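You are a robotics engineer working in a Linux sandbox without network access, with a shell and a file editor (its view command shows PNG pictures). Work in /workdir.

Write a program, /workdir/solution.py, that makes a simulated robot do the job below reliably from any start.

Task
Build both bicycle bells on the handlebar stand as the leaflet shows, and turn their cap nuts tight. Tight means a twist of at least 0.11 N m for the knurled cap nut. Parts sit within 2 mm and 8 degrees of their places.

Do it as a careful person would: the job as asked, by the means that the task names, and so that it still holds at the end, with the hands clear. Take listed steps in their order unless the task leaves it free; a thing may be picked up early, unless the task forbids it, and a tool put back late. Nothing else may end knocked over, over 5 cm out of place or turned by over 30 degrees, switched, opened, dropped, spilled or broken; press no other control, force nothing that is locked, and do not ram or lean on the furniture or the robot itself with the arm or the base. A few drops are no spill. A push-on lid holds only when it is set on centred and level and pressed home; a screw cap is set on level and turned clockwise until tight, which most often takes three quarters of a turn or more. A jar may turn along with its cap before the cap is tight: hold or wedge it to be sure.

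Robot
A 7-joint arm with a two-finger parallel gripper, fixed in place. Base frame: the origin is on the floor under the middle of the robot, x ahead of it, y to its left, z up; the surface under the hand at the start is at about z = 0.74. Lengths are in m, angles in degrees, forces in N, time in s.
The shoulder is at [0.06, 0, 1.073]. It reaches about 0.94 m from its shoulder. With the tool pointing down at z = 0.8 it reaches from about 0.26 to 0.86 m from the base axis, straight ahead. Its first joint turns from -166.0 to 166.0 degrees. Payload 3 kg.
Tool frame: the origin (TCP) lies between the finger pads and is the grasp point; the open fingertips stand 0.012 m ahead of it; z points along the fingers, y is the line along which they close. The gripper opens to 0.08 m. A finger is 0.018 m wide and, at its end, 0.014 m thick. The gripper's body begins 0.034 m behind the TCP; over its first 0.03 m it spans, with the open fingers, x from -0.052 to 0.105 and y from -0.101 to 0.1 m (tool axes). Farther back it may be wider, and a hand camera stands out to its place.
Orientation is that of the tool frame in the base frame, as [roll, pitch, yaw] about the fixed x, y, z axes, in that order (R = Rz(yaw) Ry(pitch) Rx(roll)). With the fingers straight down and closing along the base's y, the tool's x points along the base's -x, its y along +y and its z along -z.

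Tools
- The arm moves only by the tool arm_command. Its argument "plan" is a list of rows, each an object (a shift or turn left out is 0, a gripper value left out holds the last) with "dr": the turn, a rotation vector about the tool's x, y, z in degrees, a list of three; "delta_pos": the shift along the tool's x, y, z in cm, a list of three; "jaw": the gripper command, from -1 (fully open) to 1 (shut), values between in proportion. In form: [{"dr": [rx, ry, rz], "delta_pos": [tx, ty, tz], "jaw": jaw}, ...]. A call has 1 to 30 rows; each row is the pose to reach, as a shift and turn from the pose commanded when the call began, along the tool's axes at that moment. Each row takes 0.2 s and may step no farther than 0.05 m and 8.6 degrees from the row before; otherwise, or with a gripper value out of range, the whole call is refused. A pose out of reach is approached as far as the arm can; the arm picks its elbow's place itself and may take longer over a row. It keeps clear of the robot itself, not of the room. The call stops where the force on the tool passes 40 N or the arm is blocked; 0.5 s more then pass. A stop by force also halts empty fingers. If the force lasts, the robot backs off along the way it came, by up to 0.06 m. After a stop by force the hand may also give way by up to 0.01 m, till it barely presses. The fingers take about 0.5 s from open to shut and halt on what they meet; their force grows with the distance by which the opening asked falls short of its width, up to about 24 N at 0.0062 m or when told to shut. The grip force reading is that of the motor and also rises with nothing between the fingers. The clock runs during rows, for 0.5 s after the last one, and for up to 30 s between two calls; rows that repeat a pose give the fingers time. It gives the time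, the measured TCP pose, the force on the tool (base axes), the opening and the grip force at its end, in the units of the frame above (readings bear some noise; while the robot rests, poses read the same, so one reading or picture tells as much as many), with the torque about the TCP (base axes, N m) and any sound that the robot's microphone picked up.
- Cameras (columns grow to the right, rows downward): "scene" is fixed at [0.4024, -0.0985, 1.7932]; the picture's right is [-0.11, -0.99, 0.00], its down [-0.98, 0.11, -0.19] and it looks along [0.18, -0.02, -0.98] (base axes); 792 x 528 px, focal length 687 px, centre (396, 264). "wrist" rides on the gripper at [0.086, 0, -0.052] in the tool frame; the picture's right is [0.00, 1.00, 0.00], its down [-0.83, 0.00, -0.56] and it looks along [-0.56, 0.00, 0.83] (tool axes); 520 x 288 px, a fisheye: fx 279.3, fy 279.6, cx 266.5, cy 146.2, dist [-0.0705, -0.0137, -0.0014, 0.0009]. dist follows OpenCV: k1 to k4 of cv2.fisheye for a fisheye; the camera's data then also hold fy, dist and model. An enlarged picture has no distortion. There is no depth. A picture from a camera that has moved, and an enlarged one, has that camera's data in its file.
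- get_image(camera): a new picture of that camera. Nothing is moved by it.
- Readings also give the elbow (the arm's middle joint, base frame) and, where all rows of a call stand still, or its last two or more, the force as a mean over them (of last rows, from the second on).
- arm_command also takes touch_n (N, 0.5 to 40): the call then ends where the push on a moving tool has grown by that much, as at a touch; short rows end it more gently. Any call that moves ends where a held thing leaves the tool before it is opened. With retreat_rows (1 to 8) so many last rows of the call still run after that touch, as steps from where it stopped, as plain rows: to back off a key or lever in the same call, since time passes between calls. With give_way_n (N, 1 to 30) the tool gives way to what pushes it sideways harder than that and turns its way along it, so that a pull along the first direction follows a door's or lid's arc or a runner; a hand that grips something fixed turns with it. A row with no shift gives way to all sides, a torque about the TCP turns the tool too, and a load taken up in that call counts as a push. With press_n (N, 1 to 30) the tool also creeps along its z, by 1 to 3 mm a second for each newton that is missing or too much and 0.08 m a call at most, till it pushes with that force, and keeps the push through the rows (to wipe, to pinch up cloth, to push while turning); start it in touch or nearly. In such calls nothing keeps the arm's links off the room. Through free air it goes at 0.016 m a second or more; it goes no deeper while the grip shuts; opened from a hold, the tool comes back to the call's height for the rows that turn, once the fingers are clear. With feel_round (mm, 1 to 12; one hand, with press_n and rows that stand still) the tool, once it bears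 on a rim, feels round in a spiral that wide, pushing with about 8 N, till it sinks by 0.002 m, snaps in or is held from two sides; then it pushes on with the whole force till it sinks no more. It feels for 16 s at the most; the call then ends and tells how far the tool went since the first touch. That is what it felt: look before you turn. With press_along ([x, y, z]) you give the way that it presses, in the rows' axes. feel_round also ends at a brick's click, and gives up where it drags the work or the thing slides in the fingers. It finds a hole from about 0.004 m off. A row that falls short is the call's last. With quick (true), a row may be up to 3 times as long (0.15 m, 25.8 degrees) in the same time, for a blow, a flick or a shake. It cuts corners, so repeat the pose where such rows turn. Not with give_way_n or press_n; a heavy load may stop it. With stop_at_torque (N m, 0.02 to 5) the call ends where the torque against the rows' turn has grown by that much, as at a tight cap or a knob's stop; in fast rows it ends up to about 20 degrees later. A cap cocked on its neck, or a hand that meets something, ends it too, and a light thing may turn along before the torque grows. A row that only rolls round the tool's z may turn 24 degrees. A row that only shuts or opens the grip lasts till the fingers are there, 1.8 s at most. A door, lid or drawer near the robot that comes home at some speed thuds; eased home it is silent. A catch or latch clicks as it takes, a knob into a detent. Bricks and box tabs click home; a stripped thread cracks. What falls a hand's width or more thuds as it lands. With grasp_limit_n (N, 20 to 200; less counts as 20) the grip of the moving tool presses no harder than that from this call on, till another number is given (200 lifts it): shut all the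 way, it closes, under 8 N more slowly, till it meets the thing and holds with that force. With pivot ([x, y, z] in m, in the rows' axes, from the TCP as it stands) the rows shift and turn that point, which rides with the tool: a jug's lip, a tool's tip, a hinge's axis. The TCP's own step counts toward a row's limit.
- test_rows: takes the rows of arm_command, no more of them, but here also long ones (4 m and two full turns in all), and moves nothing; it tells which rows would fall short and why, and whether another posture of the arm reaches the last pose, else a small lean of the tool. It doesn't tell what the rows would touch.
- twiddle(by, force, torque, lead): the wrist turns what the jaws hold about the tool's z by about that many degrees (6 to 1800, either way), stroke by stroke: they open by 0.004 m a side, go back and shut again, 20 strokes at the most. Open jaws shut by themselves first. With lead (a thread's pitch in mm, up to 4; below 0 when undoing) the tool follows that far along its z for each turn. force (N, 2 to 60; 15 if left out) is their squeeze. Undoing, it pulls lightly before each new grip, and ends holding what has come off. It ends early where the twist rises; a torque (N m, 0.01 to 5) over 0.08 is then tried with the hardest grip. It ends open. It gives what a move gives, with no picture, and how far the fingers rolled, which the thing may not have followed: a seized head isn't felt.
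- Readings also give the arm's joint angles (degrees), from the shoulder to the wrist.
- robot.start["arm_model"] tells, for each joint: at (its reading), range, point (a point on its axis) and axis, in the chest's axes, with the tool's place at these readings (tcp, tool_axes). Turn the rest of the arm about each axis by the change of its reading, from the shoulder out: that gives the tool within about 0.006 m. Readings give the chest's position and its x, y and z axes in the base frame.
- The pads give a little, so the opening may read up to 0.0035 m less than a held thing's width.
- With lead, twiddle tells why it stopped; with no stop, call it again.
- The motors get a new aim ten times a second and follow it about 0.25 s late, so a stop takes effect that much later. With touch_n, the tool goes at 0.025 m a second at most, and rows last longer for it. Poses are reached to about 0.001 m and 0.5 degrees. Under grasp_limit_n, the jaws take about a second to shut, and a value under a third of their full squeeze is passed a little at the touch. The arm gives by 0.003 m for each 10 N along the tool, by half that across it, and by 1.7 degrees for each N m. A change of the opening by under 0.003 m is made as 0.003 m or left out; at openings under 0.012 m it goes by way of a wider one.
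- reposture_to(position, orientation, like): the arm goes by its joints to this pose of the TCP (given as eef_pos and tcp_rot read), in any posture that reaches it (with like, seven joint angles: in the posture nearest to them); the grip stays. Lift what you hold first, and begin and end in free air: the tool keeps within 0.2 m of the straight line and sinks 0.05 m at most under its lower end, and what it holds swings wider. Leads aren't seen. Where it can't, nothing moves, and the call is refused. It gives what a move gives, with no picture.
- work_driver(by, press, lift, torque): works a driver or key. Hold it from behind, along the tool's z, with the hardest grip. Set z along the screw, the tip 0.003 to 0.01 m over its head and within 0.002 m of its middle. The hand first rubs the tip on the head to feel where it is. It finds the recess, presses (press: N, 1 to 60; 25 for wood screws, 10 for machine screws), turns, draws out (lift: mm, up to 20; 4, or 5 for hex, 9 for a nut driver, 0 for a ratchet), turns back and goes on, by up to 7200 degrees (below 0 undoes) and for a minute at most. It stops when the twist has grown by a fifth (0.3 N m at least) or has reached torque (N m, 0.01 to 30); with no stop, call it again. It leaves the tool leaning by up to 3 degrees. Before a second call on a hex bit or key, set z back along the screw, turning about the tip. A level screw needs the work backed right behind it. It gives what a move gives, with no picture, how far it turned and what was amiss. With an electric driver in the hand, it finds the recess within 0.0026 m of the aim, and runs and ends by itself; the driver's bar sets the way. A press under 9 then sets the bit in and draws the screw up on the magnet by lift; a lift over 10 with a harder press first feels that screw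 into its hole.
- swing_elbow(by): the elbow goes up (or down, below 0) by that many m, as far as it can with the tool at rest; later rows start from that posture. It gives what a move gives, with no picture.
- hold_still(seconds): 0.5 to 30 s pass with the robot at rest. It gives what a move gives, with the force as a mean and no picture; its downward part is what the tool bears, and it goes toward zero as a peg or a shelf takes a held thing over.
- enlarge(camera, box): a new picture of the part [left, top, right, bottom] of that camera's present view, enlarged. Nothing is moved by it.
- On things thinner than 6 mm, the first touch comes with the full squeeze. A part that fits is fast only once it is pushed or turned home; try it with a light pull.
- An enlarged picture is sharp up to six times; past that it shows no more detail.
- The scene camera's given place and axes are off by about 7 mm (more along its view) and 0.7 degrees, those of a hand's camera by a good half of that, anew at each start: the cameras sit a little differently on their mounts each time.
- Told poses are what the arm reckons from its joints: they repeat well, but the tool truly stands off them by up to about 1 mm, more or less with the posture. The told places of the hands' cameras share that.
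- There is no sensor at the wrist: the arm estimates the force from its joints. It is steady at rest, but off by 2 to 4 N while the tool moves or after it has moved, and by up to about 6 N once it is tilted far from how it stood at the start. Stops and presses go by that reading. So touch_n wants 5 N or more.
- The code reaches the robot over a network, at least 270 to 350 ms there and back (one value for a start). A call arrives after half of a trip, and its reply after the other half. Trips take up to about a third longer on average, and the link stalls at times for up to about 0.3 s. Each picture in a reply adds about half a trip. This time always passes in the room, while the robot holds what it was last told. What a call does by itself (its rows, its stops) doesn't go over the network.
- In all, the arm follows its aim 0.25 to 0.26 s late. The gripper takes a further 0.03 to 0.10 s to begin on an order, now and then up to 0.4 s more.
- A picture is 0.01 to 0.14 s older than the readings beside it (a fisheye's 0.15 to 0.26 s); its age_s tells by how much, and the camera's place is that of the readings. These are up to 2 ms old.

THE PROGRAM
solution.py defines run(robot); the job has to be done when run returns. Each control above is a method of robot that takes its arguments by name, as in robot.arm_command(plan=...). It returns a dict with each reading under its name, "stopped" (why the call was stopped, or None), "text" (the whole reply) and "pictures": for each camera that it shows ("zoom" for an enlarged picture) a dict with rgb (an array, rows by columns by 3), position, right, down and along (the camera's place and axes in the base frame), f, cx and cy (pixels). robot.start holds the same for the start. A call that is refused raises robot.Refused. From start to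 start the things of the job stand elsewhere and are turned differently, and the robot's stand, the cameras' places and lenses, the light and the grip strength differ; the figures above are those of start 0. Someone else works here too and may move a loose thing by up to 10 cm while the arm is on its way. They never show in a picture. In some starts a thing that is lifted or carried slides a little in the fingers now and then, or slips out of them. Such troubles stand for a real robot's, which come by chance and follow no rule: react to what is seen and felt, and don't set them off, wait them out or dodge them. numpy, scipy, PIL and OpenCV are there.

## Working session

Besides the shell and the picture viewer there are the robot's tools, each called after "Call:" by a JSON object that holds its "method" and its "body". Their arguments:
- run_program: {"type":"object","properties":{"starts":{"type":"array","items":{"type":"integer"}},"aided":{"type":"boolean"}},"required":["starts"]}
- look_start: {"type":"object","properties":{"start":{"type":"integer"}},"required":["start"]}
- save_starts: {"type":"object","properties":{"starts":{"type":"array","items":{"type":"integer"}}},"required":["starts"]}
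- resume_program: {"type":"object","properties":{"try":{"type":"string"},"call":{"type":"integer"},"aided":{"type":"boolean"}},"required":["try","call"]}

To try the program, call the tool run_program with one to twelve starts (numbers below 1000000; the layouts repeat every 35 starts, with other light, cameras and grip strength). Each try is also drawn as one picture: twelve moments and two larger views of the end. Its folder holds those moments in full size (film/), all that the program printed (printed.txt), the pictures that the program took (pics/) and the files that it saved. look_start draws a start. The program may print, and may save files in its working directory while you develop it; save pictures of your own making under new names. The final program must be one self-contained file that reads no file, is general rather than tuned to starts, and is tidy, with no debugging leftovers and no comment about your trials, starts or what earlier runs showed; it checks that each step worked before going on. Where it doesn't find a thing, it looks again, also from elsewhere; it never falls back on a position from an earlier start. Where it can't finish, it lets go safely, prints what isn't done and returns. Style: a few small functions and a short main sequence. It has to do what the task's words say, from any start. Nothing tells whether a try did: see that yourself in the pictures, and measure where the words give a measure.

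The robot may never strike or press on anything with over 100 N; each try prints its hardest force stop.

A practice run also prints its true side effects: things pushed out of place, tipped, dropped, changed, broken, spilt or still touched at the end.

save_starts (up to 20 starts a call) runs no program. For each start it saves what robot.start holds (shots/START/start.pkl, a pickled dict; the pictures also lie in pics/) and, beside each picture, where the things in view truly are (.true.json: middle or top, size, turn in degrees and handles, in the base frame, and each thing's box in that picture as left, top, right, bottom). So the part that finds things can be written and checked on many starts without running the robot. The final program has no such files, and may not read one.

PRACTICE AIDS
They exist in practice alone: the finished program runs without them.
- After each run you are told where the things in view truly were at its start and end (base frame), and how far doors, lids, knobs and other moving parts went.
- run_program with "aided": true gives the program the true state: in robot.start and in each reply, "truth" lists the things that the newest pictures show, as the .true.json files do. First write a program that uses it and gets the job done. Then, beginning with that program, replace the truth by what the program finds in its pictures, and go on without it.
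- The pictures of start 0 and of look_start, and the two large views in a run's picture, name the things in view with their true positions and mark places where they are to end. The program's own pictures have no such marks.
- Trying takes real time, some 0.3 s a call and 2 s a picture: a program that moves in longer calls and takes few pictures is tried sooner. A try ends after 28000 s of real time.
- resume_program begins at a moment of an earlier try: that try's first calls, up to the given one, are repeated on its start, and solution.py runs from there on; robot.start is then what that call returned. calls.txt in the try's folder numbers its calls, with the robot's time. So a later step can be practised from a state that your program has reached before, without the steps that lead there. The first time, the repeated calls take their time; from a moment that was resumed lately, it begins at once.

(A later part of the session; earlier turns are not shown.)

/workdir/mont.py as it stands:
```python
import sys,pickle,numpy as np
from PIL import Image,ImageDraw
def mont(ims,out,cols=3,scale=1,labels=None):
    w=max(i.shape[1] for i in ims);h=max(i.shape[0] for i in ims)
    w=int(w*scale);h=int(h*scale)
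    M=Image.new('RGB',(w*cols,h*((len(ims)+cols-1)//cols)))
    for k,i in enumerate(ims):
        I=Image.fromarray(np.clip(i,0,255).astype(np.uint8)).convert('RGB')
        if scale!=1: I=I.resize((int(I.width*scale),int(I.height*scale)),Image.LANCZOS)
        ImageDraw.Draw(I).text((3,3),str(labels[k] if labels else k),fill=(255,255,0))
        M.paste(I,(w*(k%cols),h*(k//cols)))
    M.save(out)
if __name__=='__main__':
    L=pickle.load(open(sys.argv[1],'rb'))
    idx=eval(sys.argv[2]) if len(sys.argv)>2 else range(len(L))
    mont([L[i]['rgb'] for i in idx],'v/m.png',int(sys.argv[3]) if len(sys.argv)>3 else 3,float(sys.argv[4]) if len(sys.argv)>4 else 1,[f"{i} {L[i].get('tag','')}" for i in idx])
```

```bash
cd /workdir && cat v2.py t_room.py dev.py x/debug.py | cut -c1-220; ls runs/017_start61 runs/017_start61/film
```

```text
from dev import *
ims=[];names=[]
for a in sys.argv[1:]:
    n,idx=a.split(':'); L=load(n)
    for i in idx.split(','): ims.append(cv2.resize(L[int(i)]['rgb'],(400,400),interpolation=cv2.INTER_AREA)); names.append(f'{n[9:]} {i}')
mont(ims,'v/m.png',4,1,names)
from dev import *
ims=[]
for n in sys.argv[1:]:
    n,*u=n.split(':'); b=builder(n,upto=int(u[0]) if u else None); room=b.room
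    whole=tuple(slice(0,s) for s in room.shape)
    seen=np.array([room.project(s,s.labels,.005,whole) for s in b.overviews]); pic=np.zeros((*room.shape,3)); cnt=np.zeros(room.shape)
    for l in seen: pic+=PAL[l]*(l!=UNSEEN)[...,None]; cnt+=l!=UNSEEN
    pic=np.uint8(pic/np.maximum(cnt,1)[...,None]); pic[cnt==0]=(150,0,150)
    pic=np.ascontiguousarray(pic[::-1,::-1]); t=time.time()
    for m,k in enumerate((LEVER,GEAR,STRIKER,SPACER,*DOMES,NUT)):
        for j,g in enumerate(b.sightings(k)):
            r,c=room.cells(g); cv2.circle(pic,(1500-int(c),850-int(r)),22,(255,255,0),1) if j<2 else 0; cv2.putText(pic,k.name.split()[-1][:3]+str(j),(1500-int(c)+22,850-int(r)-30+10*m),0,.6,(255,255,255),1)
    print('sightings',time.time()-t)
    ims+=[cv2.resize(pic[130:780,100:1400],(900,450),interpolation=cv2.INTER_AREA),cv2.resize(np.ascontiguousarray(hcol(room.heights[1]))[130:780,100:1400],(900,450),interpolation=cv2.INTER_AREA)]
mont(ims,'v/m.png',2)
import glob,pickle,sys,time
def say(*a): print(*a[1:])
for f in sorted(glob.glob('/workdir/src/[a-z]_*.py')): exec(compile(open(f).read(),f,'exec'))
from mont import mont
class OShot:
    def __init__(s,p,mount=np.eye(4)):
        s.rgb=p['rgb']; s.smooth=cv2.GaussianBlur(np.float32(p['rgb']),(0,0),.8); s.focal=p['f']; s.centre=np.array([p['cx'],p['cy']])-.5
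        U,_,V=np.linalg.svd(np.array([p['right'],p['down'],p['along']]).T)
        s.told=pose(p['position'],U@V); s.camera=s.told@mount; s.tool=pose(p['tcp'][0],p['tcp'][1]); s.p=p; s.opening=p['grip']
def overlay(shot,items,k=1,crop=None):
    im=cv2.resize(np.ascontiguousarray(shot.rgb),None,fx=k,fy=k,interpolation=cv2.INTER_CUBIC)
    allp=[]
    for solids,T,bl in items:
        P,_=visible_edges(solids,T,bl); u=(pixels(shot,moved(T,P))+.5)*k-.5; allp.append(u)
        for q in u: cv2.circle(im,(int(q[0]*16),int(q[1]*16)),12,(255,0,255),-1,cv2.LINE_AA,4)
    if crop:
        u=np.concatenate(allp); c=((u.min(0)+u.max(0))/2); h=int((u.max(0)-u.min(0)).max()/2+12*k)
        im=cv2.resize(cv2.getRectSubPix(im,(2*h,2*h),tuple(map(float,c))),(crop,crop),interpolation=cv2.INTER_AREA)
    return im
class Lazy(dict):
    def __missing__(s,k):
        if k=='rgb': return cv2.imdecode(s['jpg'],1)
        raise KeyError(k)
def load(n): return [Lazy(p) for p in pickle.load(open(f'/workdir/runs/{n}/log.pkl','rb'))]
np.set_printoptions(precision=3,suppress=True,linewidth=160)
def dress(s,table):
    s.fingers=fingers(s.opening); s.labels=paint_labels(s.smooth,table)
    for f in s.fingers: cv2.fillConvexPoly(s.labels,outline(s,f,inv(s.camera)@s.tool),UNSEEN,shift=4)
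    return s
PAL=np.array([(40,110,60),(240,240,240),(0,0,0),(40,60,255),(255,0,0),(255,230,0),(0,255,255),(255,200,200),(130,80,40),(255,130,0),(150,0,150)],np.uint8)
KN={'thumb lever':LEVER,'bell gear':GEAR,'bell striker':STRIKER,'bell spacer':SPACER,'red bell dome':DOMES[0],'brass bell dome':DOMES[1],'knurled cap nut':NUT}
KINDS={k.name:k for k in (LEVER,GEAR,STRIKER,SPACER,DOMES[0],DOMES[1],NUT,WHOLE_STAND)}
KINDS['bell']=Kind('bell',BELL_BASES[0]+BELL_BASES[1],{},[])
class NS:
    def __init__(s,**k): s.__dict__.update(k)
def shot_of(p,last=None):
    q=last or p
    s=Shot(p,NS(arm=NS(opening=p['grip']),table=p['table'],told_mount=q['told_mount'],mount=q['mount'])); s.rgb=p['rgb']; s.p=p
    return s
def extra(n): return pickle.load(open(f'/workdir/runs/{n}/extra.pkl','rb'))
def hcol(h):
    return cv2.applyColorMap(np.uint8(np.clip(np.sqrt(np.maximum(h,0)/.1),0,1)*255),cv2.COLORMAP_TURBO)[::-1,::-1,::-1]
def show(L,idx,out='v/m.png',cols=5,size=320,crop=True):
    ims=[]
    for i in idx:
        s=shot_of(L[i]); it=[(KINDS[f[0]].solids,inv(f[4])@f[2],[(s.fingers,inv(f[2])@s.tool)]) for f in L[i]['fits']]
        ims.append(overlay(s,it,2,size) if it and crop else cv2.resize(overlay(s,it,2),(size,size),interpolation=cv2.INTER_AREA))
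    mont(ims,out,cols,1,[f"{i} t{L[i]['t']:.0f} "+' '.join('%.2f'%f[3] for f in L[i]['fits']) for i in idx])
def builder(n,L=None,upto=None):
    """offline Builder with the first survey of a run"""
    L=L or load(n); E=extra(n); b=Builder.__new__(Builder); b.stand=E['stand']; b.bells=[Kind('bell',s,{},[]) for s in BELL_BASES]
    b.room=Room(E['room']['frame']@inv(shift(.25,-.75))); b.room.build(*b.fixed()); b.joints=Joints(E['start']); b.load=NOTHING
    idx=[i for i,p in enumerate(L[:upto or 24]) if abs(p['f']-497)<8 and i>8 and p['tcp'][0][2]>1][-7:]
    b.overviews=[shot_of(L[i]).without(*b.fixed()) for i in idx]; b.room.survey(b.overviews); b.planner=Planner(b.joints,b.room); return b
import pickle,time,sys,traceback
LOG=[]; OUT=open('trace.txt','w'); BUILDER=[]
_print=print
def print(*a,loud=False):
    _print(*a,file=OUT); OUT.flush()
    if loud or str(a[0]).startswith('Not done'): _print(*a)
def say(who,*a,loud=False):
    print('%4.0f #%d'%(who.arm.reply['time_s'],len(LOG)-1),*[np.round(v,3 if 'examine' in a[0] else 1) if isinstance(v,(np.ndarray,list)) else v for v in a],loud=loud)
def _wrap():
    init=Shot.__init__
    def new(self,picture,eye):
        init(self,picture,eye)
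        self.n=len(LOG)
        LOG.append(dict({k:v for k,v in picture.items() if k!='rgb'},jpg=cv2.imencode('.png',picture['rgb'])[1],grip=eye.arm.opening,tcp=(self.tool[:3,3],self.tool[:3,:3]),q=eye.arm.angles,t=eye.arm.reply['time_s'],told_
    Shot.__init__=new
    global refine
    old=refine
    def refine(kind,shots,where,reaches,*a,**k):
        r=old(kind,shots,where,reaches,*a,**k)
        if sys._getframe(1).f_code.co_name not in('find_pose','finding','<genexpr>','held_pose') or reaches[0]==.7:
            for s in shots: LOG[s.n]['fits'].append((kind.name,where,r[0],r[1],s.camera))
        return r
    global find_pose
    oldf=find_pose
    def find_pose(kind,shots,guess,*a,**k):
        r=oldf(kind,shots,guess,*a,**k)
        for s in shots: LOG[s.n]['fits'].append((kind.name,shift(*guess),r.where,r.share,s.camera))
        return r
    note=Arm.note
    def n2(self,reply):
        ok=note(self,reply)
        if not ok and 'force on the tool changed' not in reply['stopped']: print('  STOP t=%.0f'%reply['time_s'],reply['stopped'][:200])
        for l in reply['text'].split('\n'):
            if any(w in l for w in('leant','sound','thud','click','crack','heard','short')) and not l.startswith('stopped'): print('  NOTE t=%.0f'%reply['time_s'],l[:150])
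        return ok
    Arm.note=n2
    binit=Builder.__init__
    def b2(self,robot): binit(self,robot); BUILDER.append(self)
    Builder.__init__=b2
_wrap()
np.set_printoptions(precision=4,suppress=True,linewidth=160)
_run=run
def run(robot):
    t0=time.process_time()
    try: _run(robot)
    except Exception: print(traceback.format_exc()[-900:],loud=True)
    finally:
        s=BUILDER[0]; print('end t=%.0f cpu %.0f shots %d'%(s.arm.reply['time_s'],time.process_time()-t0,len(LOG)),loud=True)
        pickle.dump(LOG,open('log.pkl','wb'))
        pickle.dump(dict(stand=s.stand,room={k:v for k,v in (s.room.__dict__ if s.room else {}).items() if k in('frame',)},start={k:v for k,v in robot.start.items() if k!='pictures'}),open('extra.pkl','wb'))
runs/017_start61:
calls.txt
extra.pkl
film
film.png
log.pkl
pics
printed.txt
solution.py
trace.txt

runs/017_start61/film:
00_0s.png
01_24s.png
02_78s.png
03_106s.png
04_139s.png
05_196s.png
06_250s.png
07_350s.png
08_440s.png
09_547s.png
10_750s.png
11_817s.png
```

```bash
cd /workdir && cat src/e_see.py src/i_plan.py
```

```text
# ---------------------------------------------------------------- colours

def colour_features(image):
    """Redness, blueness and brightness, all logarithmic."""
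    logs = np.log(image + 4)
    return logs[..., 0] - logs[..., 1], logs[..., 2] - logs[..., 1], logs.mean(axis=2)


def table_colour(image):
    red, blue, bright = colour_features(image)
    green = (red < -0.1) & (blue < 0.05)
    return np.array([np.median(feature[green]) for feature in (red, blue, bright)]) if green.mean() > 0.1 else None


def paint_labels(image, table):
    """Sorts the pixels by paint; the table's colour sets the white balance."""
    red, blue, bright = colour_features(image)
    red, blue = red - (table[0] + 0.245), blue - (table[1] + 0.12)
    labels = np.where(bright > table[2] - 0.15, PALE, DARK).astype(np.uint8)
    labels[(red < -0.12) & (bright > table[2] - 0.85)] = TABLE
    labels[(red > 0.14) & (blue < -0.1)] = WOOD
    labels[(red > 0.37) & (blue < -0.3)] = ORANGE
    labels[blue > 0.14] = BLUE
    labels[red > 0.58] = RED
    labels[(blue < -0.6) & (red < -0.75 * blue)] = YELLOW
    labels[image.min(axis=2) > 195] = PALE
    near = [cv2.dilate(np.uint8(labels == paint), np.ones((5, 5))) > 0 for paint in (TABLE, WOOD)]
    labels[near[0] & near[1] & (labels == np.clip(labels, PALE, DARK)) & (blue < -0.08) & (bright < table[2] + 0.3)] = WOOD
    return labels


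def corner_pixels(shot, solid, to_camera, scale=1.0, origin=(0, 0)):
    """A solid's corners in a picture, in sixteenths of a pixel."""
    return np.int32(np.clip((pixels(shot, moved(to_camera, solid.corners)) - origin) * scale, -1e5, 1e5) * 16)


def painted(shot, solids, to_camera, scale, origin, size):
    """A drawing of the solids' paints."""
    canvas, eye, up = np.zeros((size, size), np.uint8), inv(to_camera)[:3, 3], shot.camera[2, :3] @ to_camera[:3, :3]
    for solid in sorted(solids, key=lambda s: s.corners[:, 2].max() if eye[2] > 0 else -s.corners[:, 2].min()):
        if solid.sunk * (eye[2] - solid.corners[0, 2]) < 0:
            continue
        corners = corner_pixels(shot, solid, to_camera, scale, origin)
        cv2.fillConvexPoly(canvas, cv2.convexHull(corners), solid.paint, shift=4)
        if solid.paint == MIRROR:
            ray = solid.corners.mean(axis=0) - eye
            facing = solid.normals @ ray
            glinting = (facing < 0) & (ray @ up > 2 * facing * (solid.normals @ up))
            if glinting.any():
                cv2.fillPoly(canvas, corners[solid.triangles[glinting]], GLINT, shift=4)
    return canvas


def paint_gains(labels, paint):
    """How much each pixel speaks for or against a surface of this paint."""
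    gains = np.full(UNSEEN + 1, -0.4, np.float32)
    gains[[TABLE, WOOD]], gains[PALE] = -0.7, 0
    if paint == MIRROR:
        gains[:], gains[[PALE, DARK]] = -0.03, 0.3
    elif paint == GLINT:
        gains[[PALE, DARK, TABLE, WOOD]] = 1, 0.2, -0.5, -0.5
    elif paint == YELLOW:
        gains[[WOOD, ORANGE, RED]] = -0.25, 0, 0
    elif paint != RED:
        gains[DARK] = 0.1
    gains[[paint, UNSEEN]] = 1, 0
    return gains[labels]


def orientations(kind):
    """Ways in which a part may lie."""
    if kind.turns:
        return [turn(Z, yaw) @ turn(Y, pitch) @ turn(X, roll) for yaw in range(0, 360 // kind.turns, 12)
                for roll in (0, 35, -35, 75, -75, 100, -100, 180) for pitch in ((0, 17, -17) if abs(roll) < 40 else (0,))]
    leans = {GEAR: (16, 33, 60, 90, 120, 150), SPACER: (30, 60, 90), NUT: (25, 60, 90, 125, 160)}.get(kind, (10, 20, 35))
    return [np.eye(4), turn(X, 180)] + [turn(Z, yaw) @ turn(X, lean) for lean in leans for yaw in range(0, 360, 20)]


def nearest_point(shots, spots, guess):
    """The point that the shots show at these pixels; along a single ray it stays near the guess."""
    matrix, vector = np.eye(3) * 1e-4, guess * 1e-4
    for shot, spot in zip(shots, spots):
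        ray = shot.camera[:3, :3] @ np.r_[(spot - shot.centre) / shot.focal, 1]
        across = np.eye(3) - np.outer(ray, ray) / ray.dot(ray)
        matrix, vector = matrix + across, vector + across @ shot.camera[:3, 3]
    return np.linalg.solve(matrix, vector)


def paint_search(kind, shots, guess, turns, slack):
    """For each orientation, the place within slack of the guess where the paints agree best: (score, pose), best first."""
    paints, size, windows = sorted({solid.paint for solid in kind.solids} | {GLINT}), 56, []
    for shot in shots:
        seen = moved(inv(shot.camera), guess)
        scale = 42 * seen[2] / (kind.size * shot.focal)
        margin = int(42 * slack / kind.size) + 1
        origin = pixels(shot, seen) - size / 2 / scale
        warp = np.c_[np.eye(2) * scale, margin - origin * scale]
        gains = [cv2.warpAffine(cv2.GaussianBlur(paint_gains(shot.labels, paint), (0, 0), 0.4 / scale), warp,
                                (size + 2 * margin,) * 2) for paint in paints]
        remote = norm(np.indices((2 * margin + 1,) * 2) - margin, axis=0) / margin * min(slack / 0.035, 1)
        windows.append((shot, scale, origin, margin, np.dstack(gains), 1 - 0.3 * remote ** 2))
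    found = []
    for rotation in turns:
        where, score, spots = shift(*guess) @ rotation @ shift(*-kind.middle), 0, []
        for shot, scale, origin, margin, gains, nearness in windows:
            drawing = painted(shot, kind.solids, inv(shot.camera) @ where, scale, origin, size)
            _, best, _, corner = cv2.minMaxLoc(nearness * cv2.matchTemplate(gains, np.float32(drawing[..., None] == paints), cv2.TM_CCORR))
            score += best / len(shots)
            spots.append(origin + (size / 2 + np.array(corner) - margin) / scale)
        found.append((score, shift(*nearest_point(shots, spots, guess) - guess) @ where))
    return sorted(found, key=lambda item: -item[0])


def paint_agreement(kind, shot, where):
    """From about 1 for the right part in the right pose down to 0; its paint spilling over the outline counts against."""
    size, to_camera = shot.labels.shape[0], inv(shot.camera) @ where
    drawing = painted(shot, kind.solids, to_camera, 1, (0, 0), size)
    gains = sum(paint_gains(shot.labels[drawing == paint], paint).sum() for paint in np.unique(drawing[drawing > 0]))
    reach = int(2.5 * MM * shot.focal / max(moved(to_camera, kind.middle)[2], 0.05))
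    around = (cv2.dilate(drawing, np.ones((2 * reach + 1,) * 2)) > 0) & (drawing == 0)
    area = ((drawing > 0) & (drawing != MIRROR) & (shot.labels != UNSEEN)).sum() + 0.3 * (drawing == MIRROR).sum()
    return (gains - np.isin(shot.labels[around], list(kind.paints)).sum()) / (area + 50)


def edges_explained(kind, shot, where):
    """How many cells of a 1.5 mm grid hold an edge of the picture that lies on one of the model's."""
    to_camera = inv(shot.camera) @ where
    points, at, _, clarity = match_edges(shot, kind.solids, to_camera, [(shot.fingers, inv(where) @ shot.tool)], 0.3 * MM)
    scale = shot.focal * MM / moved(to_camera, kind.middle)[2]
    close = norm(at - pixels(shot, moved(to_camera, points)), axis=1) < 0.25 * scale
    return len(np.unique(np.rint(at[close & (clarity > 0.4)] / scale / 1.5), axis=0))


def refine(kind, shots, where, reaches, spread=(3, 3, 10), blockers=(), line=None):
    """Fits a part's pose to the edges. Returns the pose and the share of edges seen.

    spread tells how far off the pose may be: across and along a line (the first line of sight) in mm, and in degrees.
    """
    middle = moved(where, kind.middle)
    axes = shift(*middle) @ swing(Z, middle - shots[0].camera[:3, 3] if line is None else line)
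    scenes = [(shot, kind.solids, [(solids, inv(where) @ at) for solids, at in [(shot.fingers, shot.tool), *blockers]]) for shot in shots]
    cameras, back = [inv(shot.camera) @ axes for shot in shots], inv(axes) @ where
    x, share = fit(scenes, lambda x: [camera @ nudge(x) @ back for camera in cameras],
                   [spread[0] * MM, spread[0] * MM, spread[1] * MM, *np.radians([spread[2]] * 3)], reaches)
    return axes @ nudge(x) @ back, share


def tooth_turns(kind, where):
    return [where @ turn(Z, yaw) for yaw in ((0, 4.6, 9.2) if kind is GEAR else (0,))]


def hole_light(shots, poses):
    """For poses of a dome, how bright the pictures are where its hole would be."""
    light = 0
    for shot in shots:
        seen = moved(inv(shot.camera), poses[:, :3, 3] + 21.4 * MM * poses[:, :3, 2])
        blurred = cv2.GaussianBlur(np.log(shot.smooth[..., 0] + 10), (0, 0), MM * shot.focal / max(seen[0, 2], 0.05))
        light += cv2.remap(blurred, np.float32(pixels(shot, seen))[None], None, cv2.INTER_LINEAR, borderValue=6)[0]
    return light / len(shots)


def tipped(kind, where, lean):
    """The pose after a turn about the part's middle, given as a rotation vector in degrees."""
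    return where @ shift(*kind.middle) @ nudge([0, 0, 0, *np.radians(lean)]) @ shift(*-kind.middle)


Finding = collections.namedtuple("Finding", "rating where share agreement")
RECOGNISED = 1.95


def finding(kind, shots, where, room, blockers):
    """Fits a part from a rough pose, and rates the result by edges, paints and whether it rests on something."""
    where, share = refine(kind, shots, where, (2.5, 2, 1.5, 1, 0.7, 0.5), blockers=blockers)
    rating = 0
    if kind in DOMES:
        trials = np.array([tipped(kind, where, (*lean, 0)) for lean in itertools.product(range(-36, 37, 3), repeat=2)])
        where, share = refine(kind, shots, trials[hole_light(shots, trials).argmin()], (1.5, 1, 0.7, 0.5), blockers=blockers)
        rating = 0.5 * (4.5 - hole_light(shots, where[None])[0])
    agreement = np.mean([paint_agreement(kind, shot, where) for shot in shots])
    rating += np.mean([edges_explained(kind, shot, where) for shot in shots]) / (2 * kind.size / MM)
    rating += 2 * share + agreement - 0.25 * min(abs(room.hovering(kind, where)) / (4 * MM), 1) ** 2
    return Finding(rating, where, share, agreement)


def find_pose(kind, shots, guess, room, blockers=()):
    """The best finding for a part that lies near the guess."""
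    def best_of(poses, *others):
        return max([finding(kind, shots, where, room, blockers) for where in poses] + [*others], key=lambda found: found.rating)

    guess = moved(paint_search(kind, shots, guess, orientations(kind)[::5], 0.035)[0][1], kind.middle)
    ranked = [where for _, where in paint_search(kind, shots, guess, orientations(kind), 0.004 + kind.size / 5)]
    distinct, axes = [next(where for where in ranked if tilt(where) < 1)], slice(0 if kind.turns == 1 else 2, 3)
    for where in ranked:
        if len(distinct) < 12 and all(norm((where - other)[:3, axes]) > 0.45 for other in distinct):
            distinct.append(where)
    best = best_of(distinct)
    for lean in (14, 8):
        best = best_of([tipped(kind, best.where, lean * axis) for axis in (X, -X, Y, -Y)], best)
    where, share = max((refine(kind, shots, trial, (1, 0.7, 0.5, 0.4, 0.3), blockers=blockers) for trial in tooth_turns(kind, best.where)),
                       key=lambda result: result[1])
    return best._replace(where=tipped(kind, where, 180 * X) if kind is SPACER and tilt(where) > 90 else where, share=share)


def held_pose(kind, shot, held, blockers=()):
    """Where a held part is now, in the tool's axes, and the share of its edges seen; it may have slid or turned.

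    One picture tells distance poorly, so within a millimetre or so the part is taken to have slid straight down.
    """
    middle, results = shift(*moved(held, kind.middle)), []
    for x, z, pitch in ((0, 0, 0), (2.5, 2.5, 0), (-2.5, -2.5, 0), (3, -2, 0), (-3, 2, 0), (0, 5, 0), (0, 0, 14), (0, 0, -14)):
        start = shot.tool @ shift(x * MM, 0, z * MM) @ middle @ turn(Y, pitch) @ inv(middle) @ held
        where, share = refine(kind, [shot], start, (2.5, 2, 1.5, 1, 0.7, 0.5), (3, 2, 6), blockers)
        results.append((where, share - 0.04 * any((x, z, pitch))))
    where, share = refine(kind, [shot], best_fit(results)[0], (0.7, 0.5, 0.4, 0.3), (2, 1.5, 5), blockers)
    slid, sight = (moved(where, kind.middle) - origin[:3, 3] for origin in (shot.tool @ middle, shot.camera))
    sight /= norm(sight)
    farther = np.clip(slid[:2] @ sight[:2] / (sight[:2] @ sight[:2] + 0.05), -1.5 * MM, 1.5 * MM)
    return inv(shot.tool) @ shift(*-farther * sight) @ where, share
# ---------------------------------------------------------------- choosing poses for the hand

SLACK = 6 * MM
TIPS = np.array([(-9, 0, 12.4), (9, 0, 12.4)])
BLOCKED = 45
Grasp = collections.namedtuple("Grasp", "cost tool held grip")


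def finger_points(opening):
    """Points on the fingers, including the way that they close; for one opening or for several."""
    tips = grid(np.linspace(-9, 9, 7), np.linspace(-1.5, 14, 6), [12.4])
    shanks = [(x, y + (y > 0) * max(-0.7 * z - 3, 0), z) for x, y, z in grid((-9, 9), (-1, 4, 9, 14), (8, 4, 0, -5, -10, -16, -22))]
    shanks += [(0, 14 + max(-0.7 * z - 3, 0), z) for z in (4, -4, -12, -22)]
    points = np.vstack([tips, shanks]) * MM + Y * np.asarray(opening)[..., None, None] / 2
    return np.concatenate([points, points * (1, -1, 1)], axis=-2)


BODY = MM * np.vstack([
    grid((-20, 0, 20), np.linspace(-101, 101, 13), [-34]), grid((-33, 33), np.linspace(-101, 101, 13), (-46, -75, -100)),
    grid([-52.4], np.linspace(-45, 45, 7), (-46, -70, -100)), grid((50, 68), np.linspace(-45, 45, 7), [-48]),
    grid((84, 100), np.linspace(-45, 45, 7), [-54]), grid([105], np.linspace(-45, 45, 7), (-62, -85, -105))])
UNDERSIDE = np.array([-Z] + [moved(turn(Z, yaw) @ turn(Y, lean), -Z) for yaw in range(0, 360, 30) for lean in (30, 65)])


def spread_over(tools, points):
    return points @ tools[:, :3, :3].transpose(0, 2, 1) + tools[:, None, :3, 3]


def intrusion(gaps, margin):
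    """A cost for points that come closer than the margin to what is under them."""
    depths = np.maximum(margin - gaps, 0) / MM
    return 3 * depths.max(axis=1) + 0.05 * (depths > 1).sum(axis=1)


def centred(held):
    """Whether a held part's axis is the tool's, so that turning the wrist turns it on the spot."""
    return angle(held[:3, 2], -Z) < 3.5 and norm(held[:2, 3]) < 1.1 * MM


class Planner:
    """Rates poses of the hand by reach and by room; each millimetre that something is in the way costs 3."""

    def __init__(self, joints, room):
        self.joints, self.room = joints, room

    def crowding(self, tools, opening, margin=0.0):
        return (intrusion(self.room.gaps(spread_over(tools, finger_points(opening)), 10 if margin else 1), 0.7 * MM + margin)
                + intrusion(self.room.gaps(spread_over(tools, BODY), 10), 2 * MM + margin))

    def wrist_crowding(self, angles):
        tools, axes, points = self.joints.chain(angles)
        balls = np.stack([tools[:, :3, 3] - 0.14 * tools[:, :3, 2], tools[:, :3, 3] - 0.22 * tools[:, :3, 2],
                          points[:, 5] + 0.05 * axes[:, 5], points[:, 5] - 0.05 * axes[:, 5], points[:, 5] - 0.1 * axes[:, 4]], axis=1)
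        return intrusion(self.room.gaps((balls[:, :, None] + 0.06 * UNDERSIDE).reshape(len(angles), -1, 3), 10), 3 * MM)

    def strain(self, tools):
        angles, strain = self.joints.solve(tools)
        return strain + 2 * self.wrist_crowding(angles)

    def way_is_free(self, start, end, opening, load):
        """Whether a move by the joints keeps the hand and the points that it carries off everything."""
        angles = start + np.linspace(0, 1, int(abs(end - start).max() / 2) + 3)[:, None] * (end - start)
        tools = self.joints.chain(angles)[0]
        gaps = self.room.gaps(spread_over(tools, np.vstack([finger_points(opening), BODY, load])), 10)
        return gaps.min() > 8 * MM + min(abs(end - start).max(), 60) * 0.3 * MM and not self.wrist_crowding(angles).any()

    def viewpoints(self, point, size, mount, near, distance=0.137):
        """Two tool poses from which the camera sees a thing at the point from clearly different sides."""
        azimuth = bearing(point - self.joints.shoulder)
        choices = grid((0, 0.04), (0, 15, 30), range(-180, 180, 15))
        tools = np.array([self.joints.facing(azimuth, 0, 0, lean) @ turn(Z, yaw) for _, lean, yaw in choices])
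        rays = tools[:, :3, :3] @ mount[:3, 2]
        tools[:, :3, 3] = point - rays * (distance + choices[:, :1]) - tools[:, :3, :3] @ mount[:3, 3]
        sight = point - rays[:, None] * np.arange(0.03, 0.13, 0.003)[:, None]
        hiding = np.mean([self.room.gaps(sight + 0.4 * size * side).min(axis=1) < 2 * MM for side in grid((-1, 0, 1), (-1, 0, 1), [0])], axis=0)
        cost = (self.strain(tools) + self.crowding(tools, FULLY_OPEN, 0.015) + 8 * hiding
                + choices[:, 0] * 15 + choices[:, 1] / 25 + abs(choices[:, 2]) / 300 + 4 * (rays[:, 2] > -0.55))
        cost += np.array([angle(tool[:3, 0], near[:3, 0]) for tool in tools]) / 300
        apart = np.degrees(np.arccos(np.clip(rays @ rays.T, -1, 1)))
        pairs = cost[:, None] * 1.01 + cost + np.maximum(45 - apart, 0) / 8
        chosen = np.unravel_index(pairs.argmin(), pairs.shape)
        return tools[[index for index in chosen if cost[index] < 30]]

    def grasps(self, kind, lying):
        """For each direction from which the part can be taken, the best grasp."""
        found, offsets = [], grid((0, -2, 2, -4, 4, -5.5, 5.5, -7, 7), [0], (2, 4, 6, 7, 8, 9, 10, 11)) * MM
        level = 0 if kind.turns else bearing(lying[2, :2])
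        for grip in kind.grips:
            patch = grid(np.linspace(-1, 1, 3) * grip.half_x, [0], np.linspace(-1, 1, 7) * grip.half_z) * MM
            for yaw, pitch in grid(grip.yaws, range(-180, 180, 4)):
                tool = lying @ shift(*np.array(grip.centre) * MM) @ turn(Z, level + yaw) @ DOWN @ turn(Y, pitch)
                if abs(tool[2, 1]) > 0.45 or not -45 < np.degrees(np.arctan2(tool[2, 0], -tool[2, 2])) < 62:
                    continue
                on_pad = (moved(turn(Y, -pitch), patch) + offsets[:, None]) / MM
                inside = np.clip(np.minimum(9 - abs(on_pad[..., 0]), 8 - abs(on_pad[..., 2] - 4)) / 1.5, 0, 1)
                cost = 8 * (1 - inside.mean(axis=1)) ** 2 + ((offsets / (12 * MM, 1, 16 * MM)) ** 2).sum(axis=1) + 3 * tool[2, 1] ** 2
                if grip.floor is not None and abs(pitch) <= 36:
                    tips = grip.centre[2] + (moved(DOWN @ turn(Y, pitch), TIPS - offsets[:, None] / MM))[..., 2]
                    cost += 2 * np.maximum(grip.floor - tips.min(axis=1), 0)
                if kind is NUT and pitch == 0:
                    cost += 20 * (offsets[:, 0] != 0)
                cost += np.maximum(self.room.foot[2] + 0.5 * MM - moved(tool, TIPS * MM - offsets[:, None])[..., 2].min(axis=1), 0) * 3 / MM
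                best = np.argsort(cost)[:24]
                tools = np.array([tool @ shift(*-offset) for offset in offsets[best]])
                cost = cost[best] + self.crowding(tools, grip.width * MM + SLACK)
                found.append(Grasp(cost.min(), tools[cost.argmin()], inv(tools[cost.argmin()]) @ lying, grip))
        return self.feasible(found)

    def grabs(self, kind, lying):
        """Rough grasps for a part in a tight place: the pads close on whatever of it comes between them."""
        points, found = moved(lying, kind.surface), []
        for yaw, lean, roll in grid(range(0, 360, 15), range(-36, 61, 12), (0, -12, 12)):
            axes = turn(Z, yaw) @ DOWN @ turn(Y, lean) @ turn(X, roll)
            x, y, z = (points @ axes[:3, :3]).T
            for middle, depth in grid(np.linspace(x.min() + 3 * MM, x.max() - 3 * MM, int(np.ptp(x) / (7 * MM)) + 2), MM * np.array([4, 7, 11])):
                tip = z[abs(x - middle) < 9 * MM].min() + depth
                inside = np.flatnonzero((abs(x - middle) < 9 * MM) & (z < tip))
                ends = inside[[y[inside].argmin(), y[inside].argmax()]]
                centre = y[ends].mean()
                width = 2 * abs(y[(abs(x - middle) < 16 * MM) & (z < tip + 4 * MM)] - centre).max()
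                if np.ptp(y[ends]) > 5 * MM and width + SLACK < FULLY_OPEN:
                    slippery = (abs(x[ends] - middle) > 8 * MM).sum() + 2 * (z[ends] > tip - MM).sum()
                    tool = axes @ shift(middle, centre, tip - 10.8 * MM)
                    cost = slippery + 12 * MM / depth + abs(roll) / 10 + (abs(np.ptp(x[ends])) + width - np.ptp(y[ends])) / (8 * MM)
                    found.append(Grasp(cost, tool, inv(tool) @ lying, Grip(None, width / MM, 0, 0, (), None)))
        crowding = self.crowding(np.array([grasp.tool for grasp in found]), np.array([grasp.grip.width * MM + SLACK for grasp in found]))
        return self.feasible([grasp._replace(cost=grasp.cost + extra) for grasp, extra in zip(found, crowding)])

    def feasible(self, grasps):
        """Those of the grasps that are within reach and not blocked, with the posture's cost added."""
        grasps = [grasp for grasp in grasps if grasp.cost < BLOCKED]
        strain = self.strain(np.array([grasp.tool for grasp in grasps])) if grasps else []
        return [grasp._replace(cost=grasp.cost + extra) for grasp, extra in zip(grasps, strain) if grasp.cost + extra < BLOCKED]

    def seating(self, kind, held, width, seat):
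        """The cost of putting a held part on its seat, and the best turn for it there."""
        seats = np.array([seat @ turn(Z, yaw) for yaw in np.arange(0, 360, 360 / (kind.turns or 24))])
        tools, pitch = seats @ inv(held), angle(held[:3, 2], -Z)
        cost = self.crowding(tools, width + SLACK) + self.strain(tools) + (pitch / 12) ** 2
        shut = spread_over(tools, finger_points(width + SLACK / 2))
        cost += intrusion(self.room.gaps(shut), 0) + np.minimum(0.15 * (self.room.gaps(shut, 5) < 0).sum(axis=1), 2.5) * (kind is GEAR)
        cost += np.array([angle(tool[:3, 0], self.joints.shoulder - seat[:3, 3]) for tool in tools]) / 400
        if kind is LEVER:
            cost += 1.5 * (held[0, 0] < 0)
        if kind is NUT:
            cost += 30 * (not centred(held))
        return cost.min(), seats[cost.argmin()]

    def release(self, kind, held, width):
        """The cost of letting a held part go as upright as can be, and the tool's pose for it over the origin."""
        leans = np.arange(-48, 66, 1.5)
        downs = np.c_[-np.sin(np.radians(leans)), 0 * leans, np.cos(np.radians(leans))]
        part = (moved(held, kind.corners) @ downs.T).max(axis=0) + 0.5 * MM
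        heights = np.max([part, (finger_points(width) @ downs.T).max(axis=0) + MM, (BODY @ downs.T).max(axis=0) + 2.5 * MM], axis=0)
        tilts = np.degrees(np.arccos(np.clip(-downs @ held[:3, 2], -1, 1)))
        cost = np.interp(tilts, (0, 25, 50, 94, 108, 180), (0, 2.5, 8, 10, 18, 21)) + ((heights - part) / MM) ** 2 / 25 + abs(leans) / 100
        tool = DOWN @ turn(Y, leans[cost.argmin()])
        return cost.min(), shift(*-moved(tool @ held, kind.middle)[:2], heights[cost.argmin()]) @ tool

    def choose_grasp(self, kind, lying, seat, failed):
        """The best grasp, and whether it leads straight to the seat. Grasps like those that failed cost more."""
        def ranked(grasps):
            costs = [grasp.cost + sum(6 for tool in failed if norm((tool - grasp.tool)[:3, 2]) < 0.3 and abs(tool[:3, 1] @ grasp.tool[:3, 1]) > 0.9)
                     for grasp in grasps]
            return sorted(zip(costs, grasps), key=lambda item: item[0] + min(angle(item[1].held[:3, 2], -Z) / 12, 3) ** 2)

        def to_table(grasps, extra):
            return [(cost + extra + self.release(kind, grasp.held, grasp.grip.width * MM)[0], grasp, False) for cost, grasp in grasps]

        grasps = ranked(self.grasps(kind, lying))
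        options = to_table(grasps, 7) + [(cost + self.seating(kind, grasp.held, grasp.grip.width * MM, seat)[0], grasp, True)
                                         for cost, grasp in [item for item in grasps if item[1].grip.floor is not None][:40]]
        if min((option[0] for option in options), default=np.inf) > 14:
            options += to_table(ranked(self.grabs(kind, lying)), 10)
        return min(options, key=lambda option: option[0], default=(0, None, False))

    def free_spot(self, kind, held, width, near):
        """A tool pose for letting a held part go on a clear patch of the table."""
        clear = depth_inside(self.room.table & (self.room.heights[1] < 5 * MM))[::20, ::20]
        rows, columns = np.nonzero(clear > 0.025)
        spots = self.room.point(20 * rows, 20 * columns)
        cost = (np.maximum(0.075 - clear[rows, columns], 0) * 80 + norm(spots - near, axis=1) * 2
                + abs(norm((spots - self.joints.shoulder)[:, :2], axis=1) - 0.58) * 12)
        best, release = np.argsort(cost)[:25], self.release(kind, held, width)[1]
        tools = np.array([shift(*spot) @ turn(Z, yaw) @ release for spot in spots[best] for yaw in range(0, 360, 30)])
        return tools[(np.repeat(cost[best], 12) + self.crowding(tools, width + 2 * SLACK) + 2 * self.strain(tools)).argmin()]
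```

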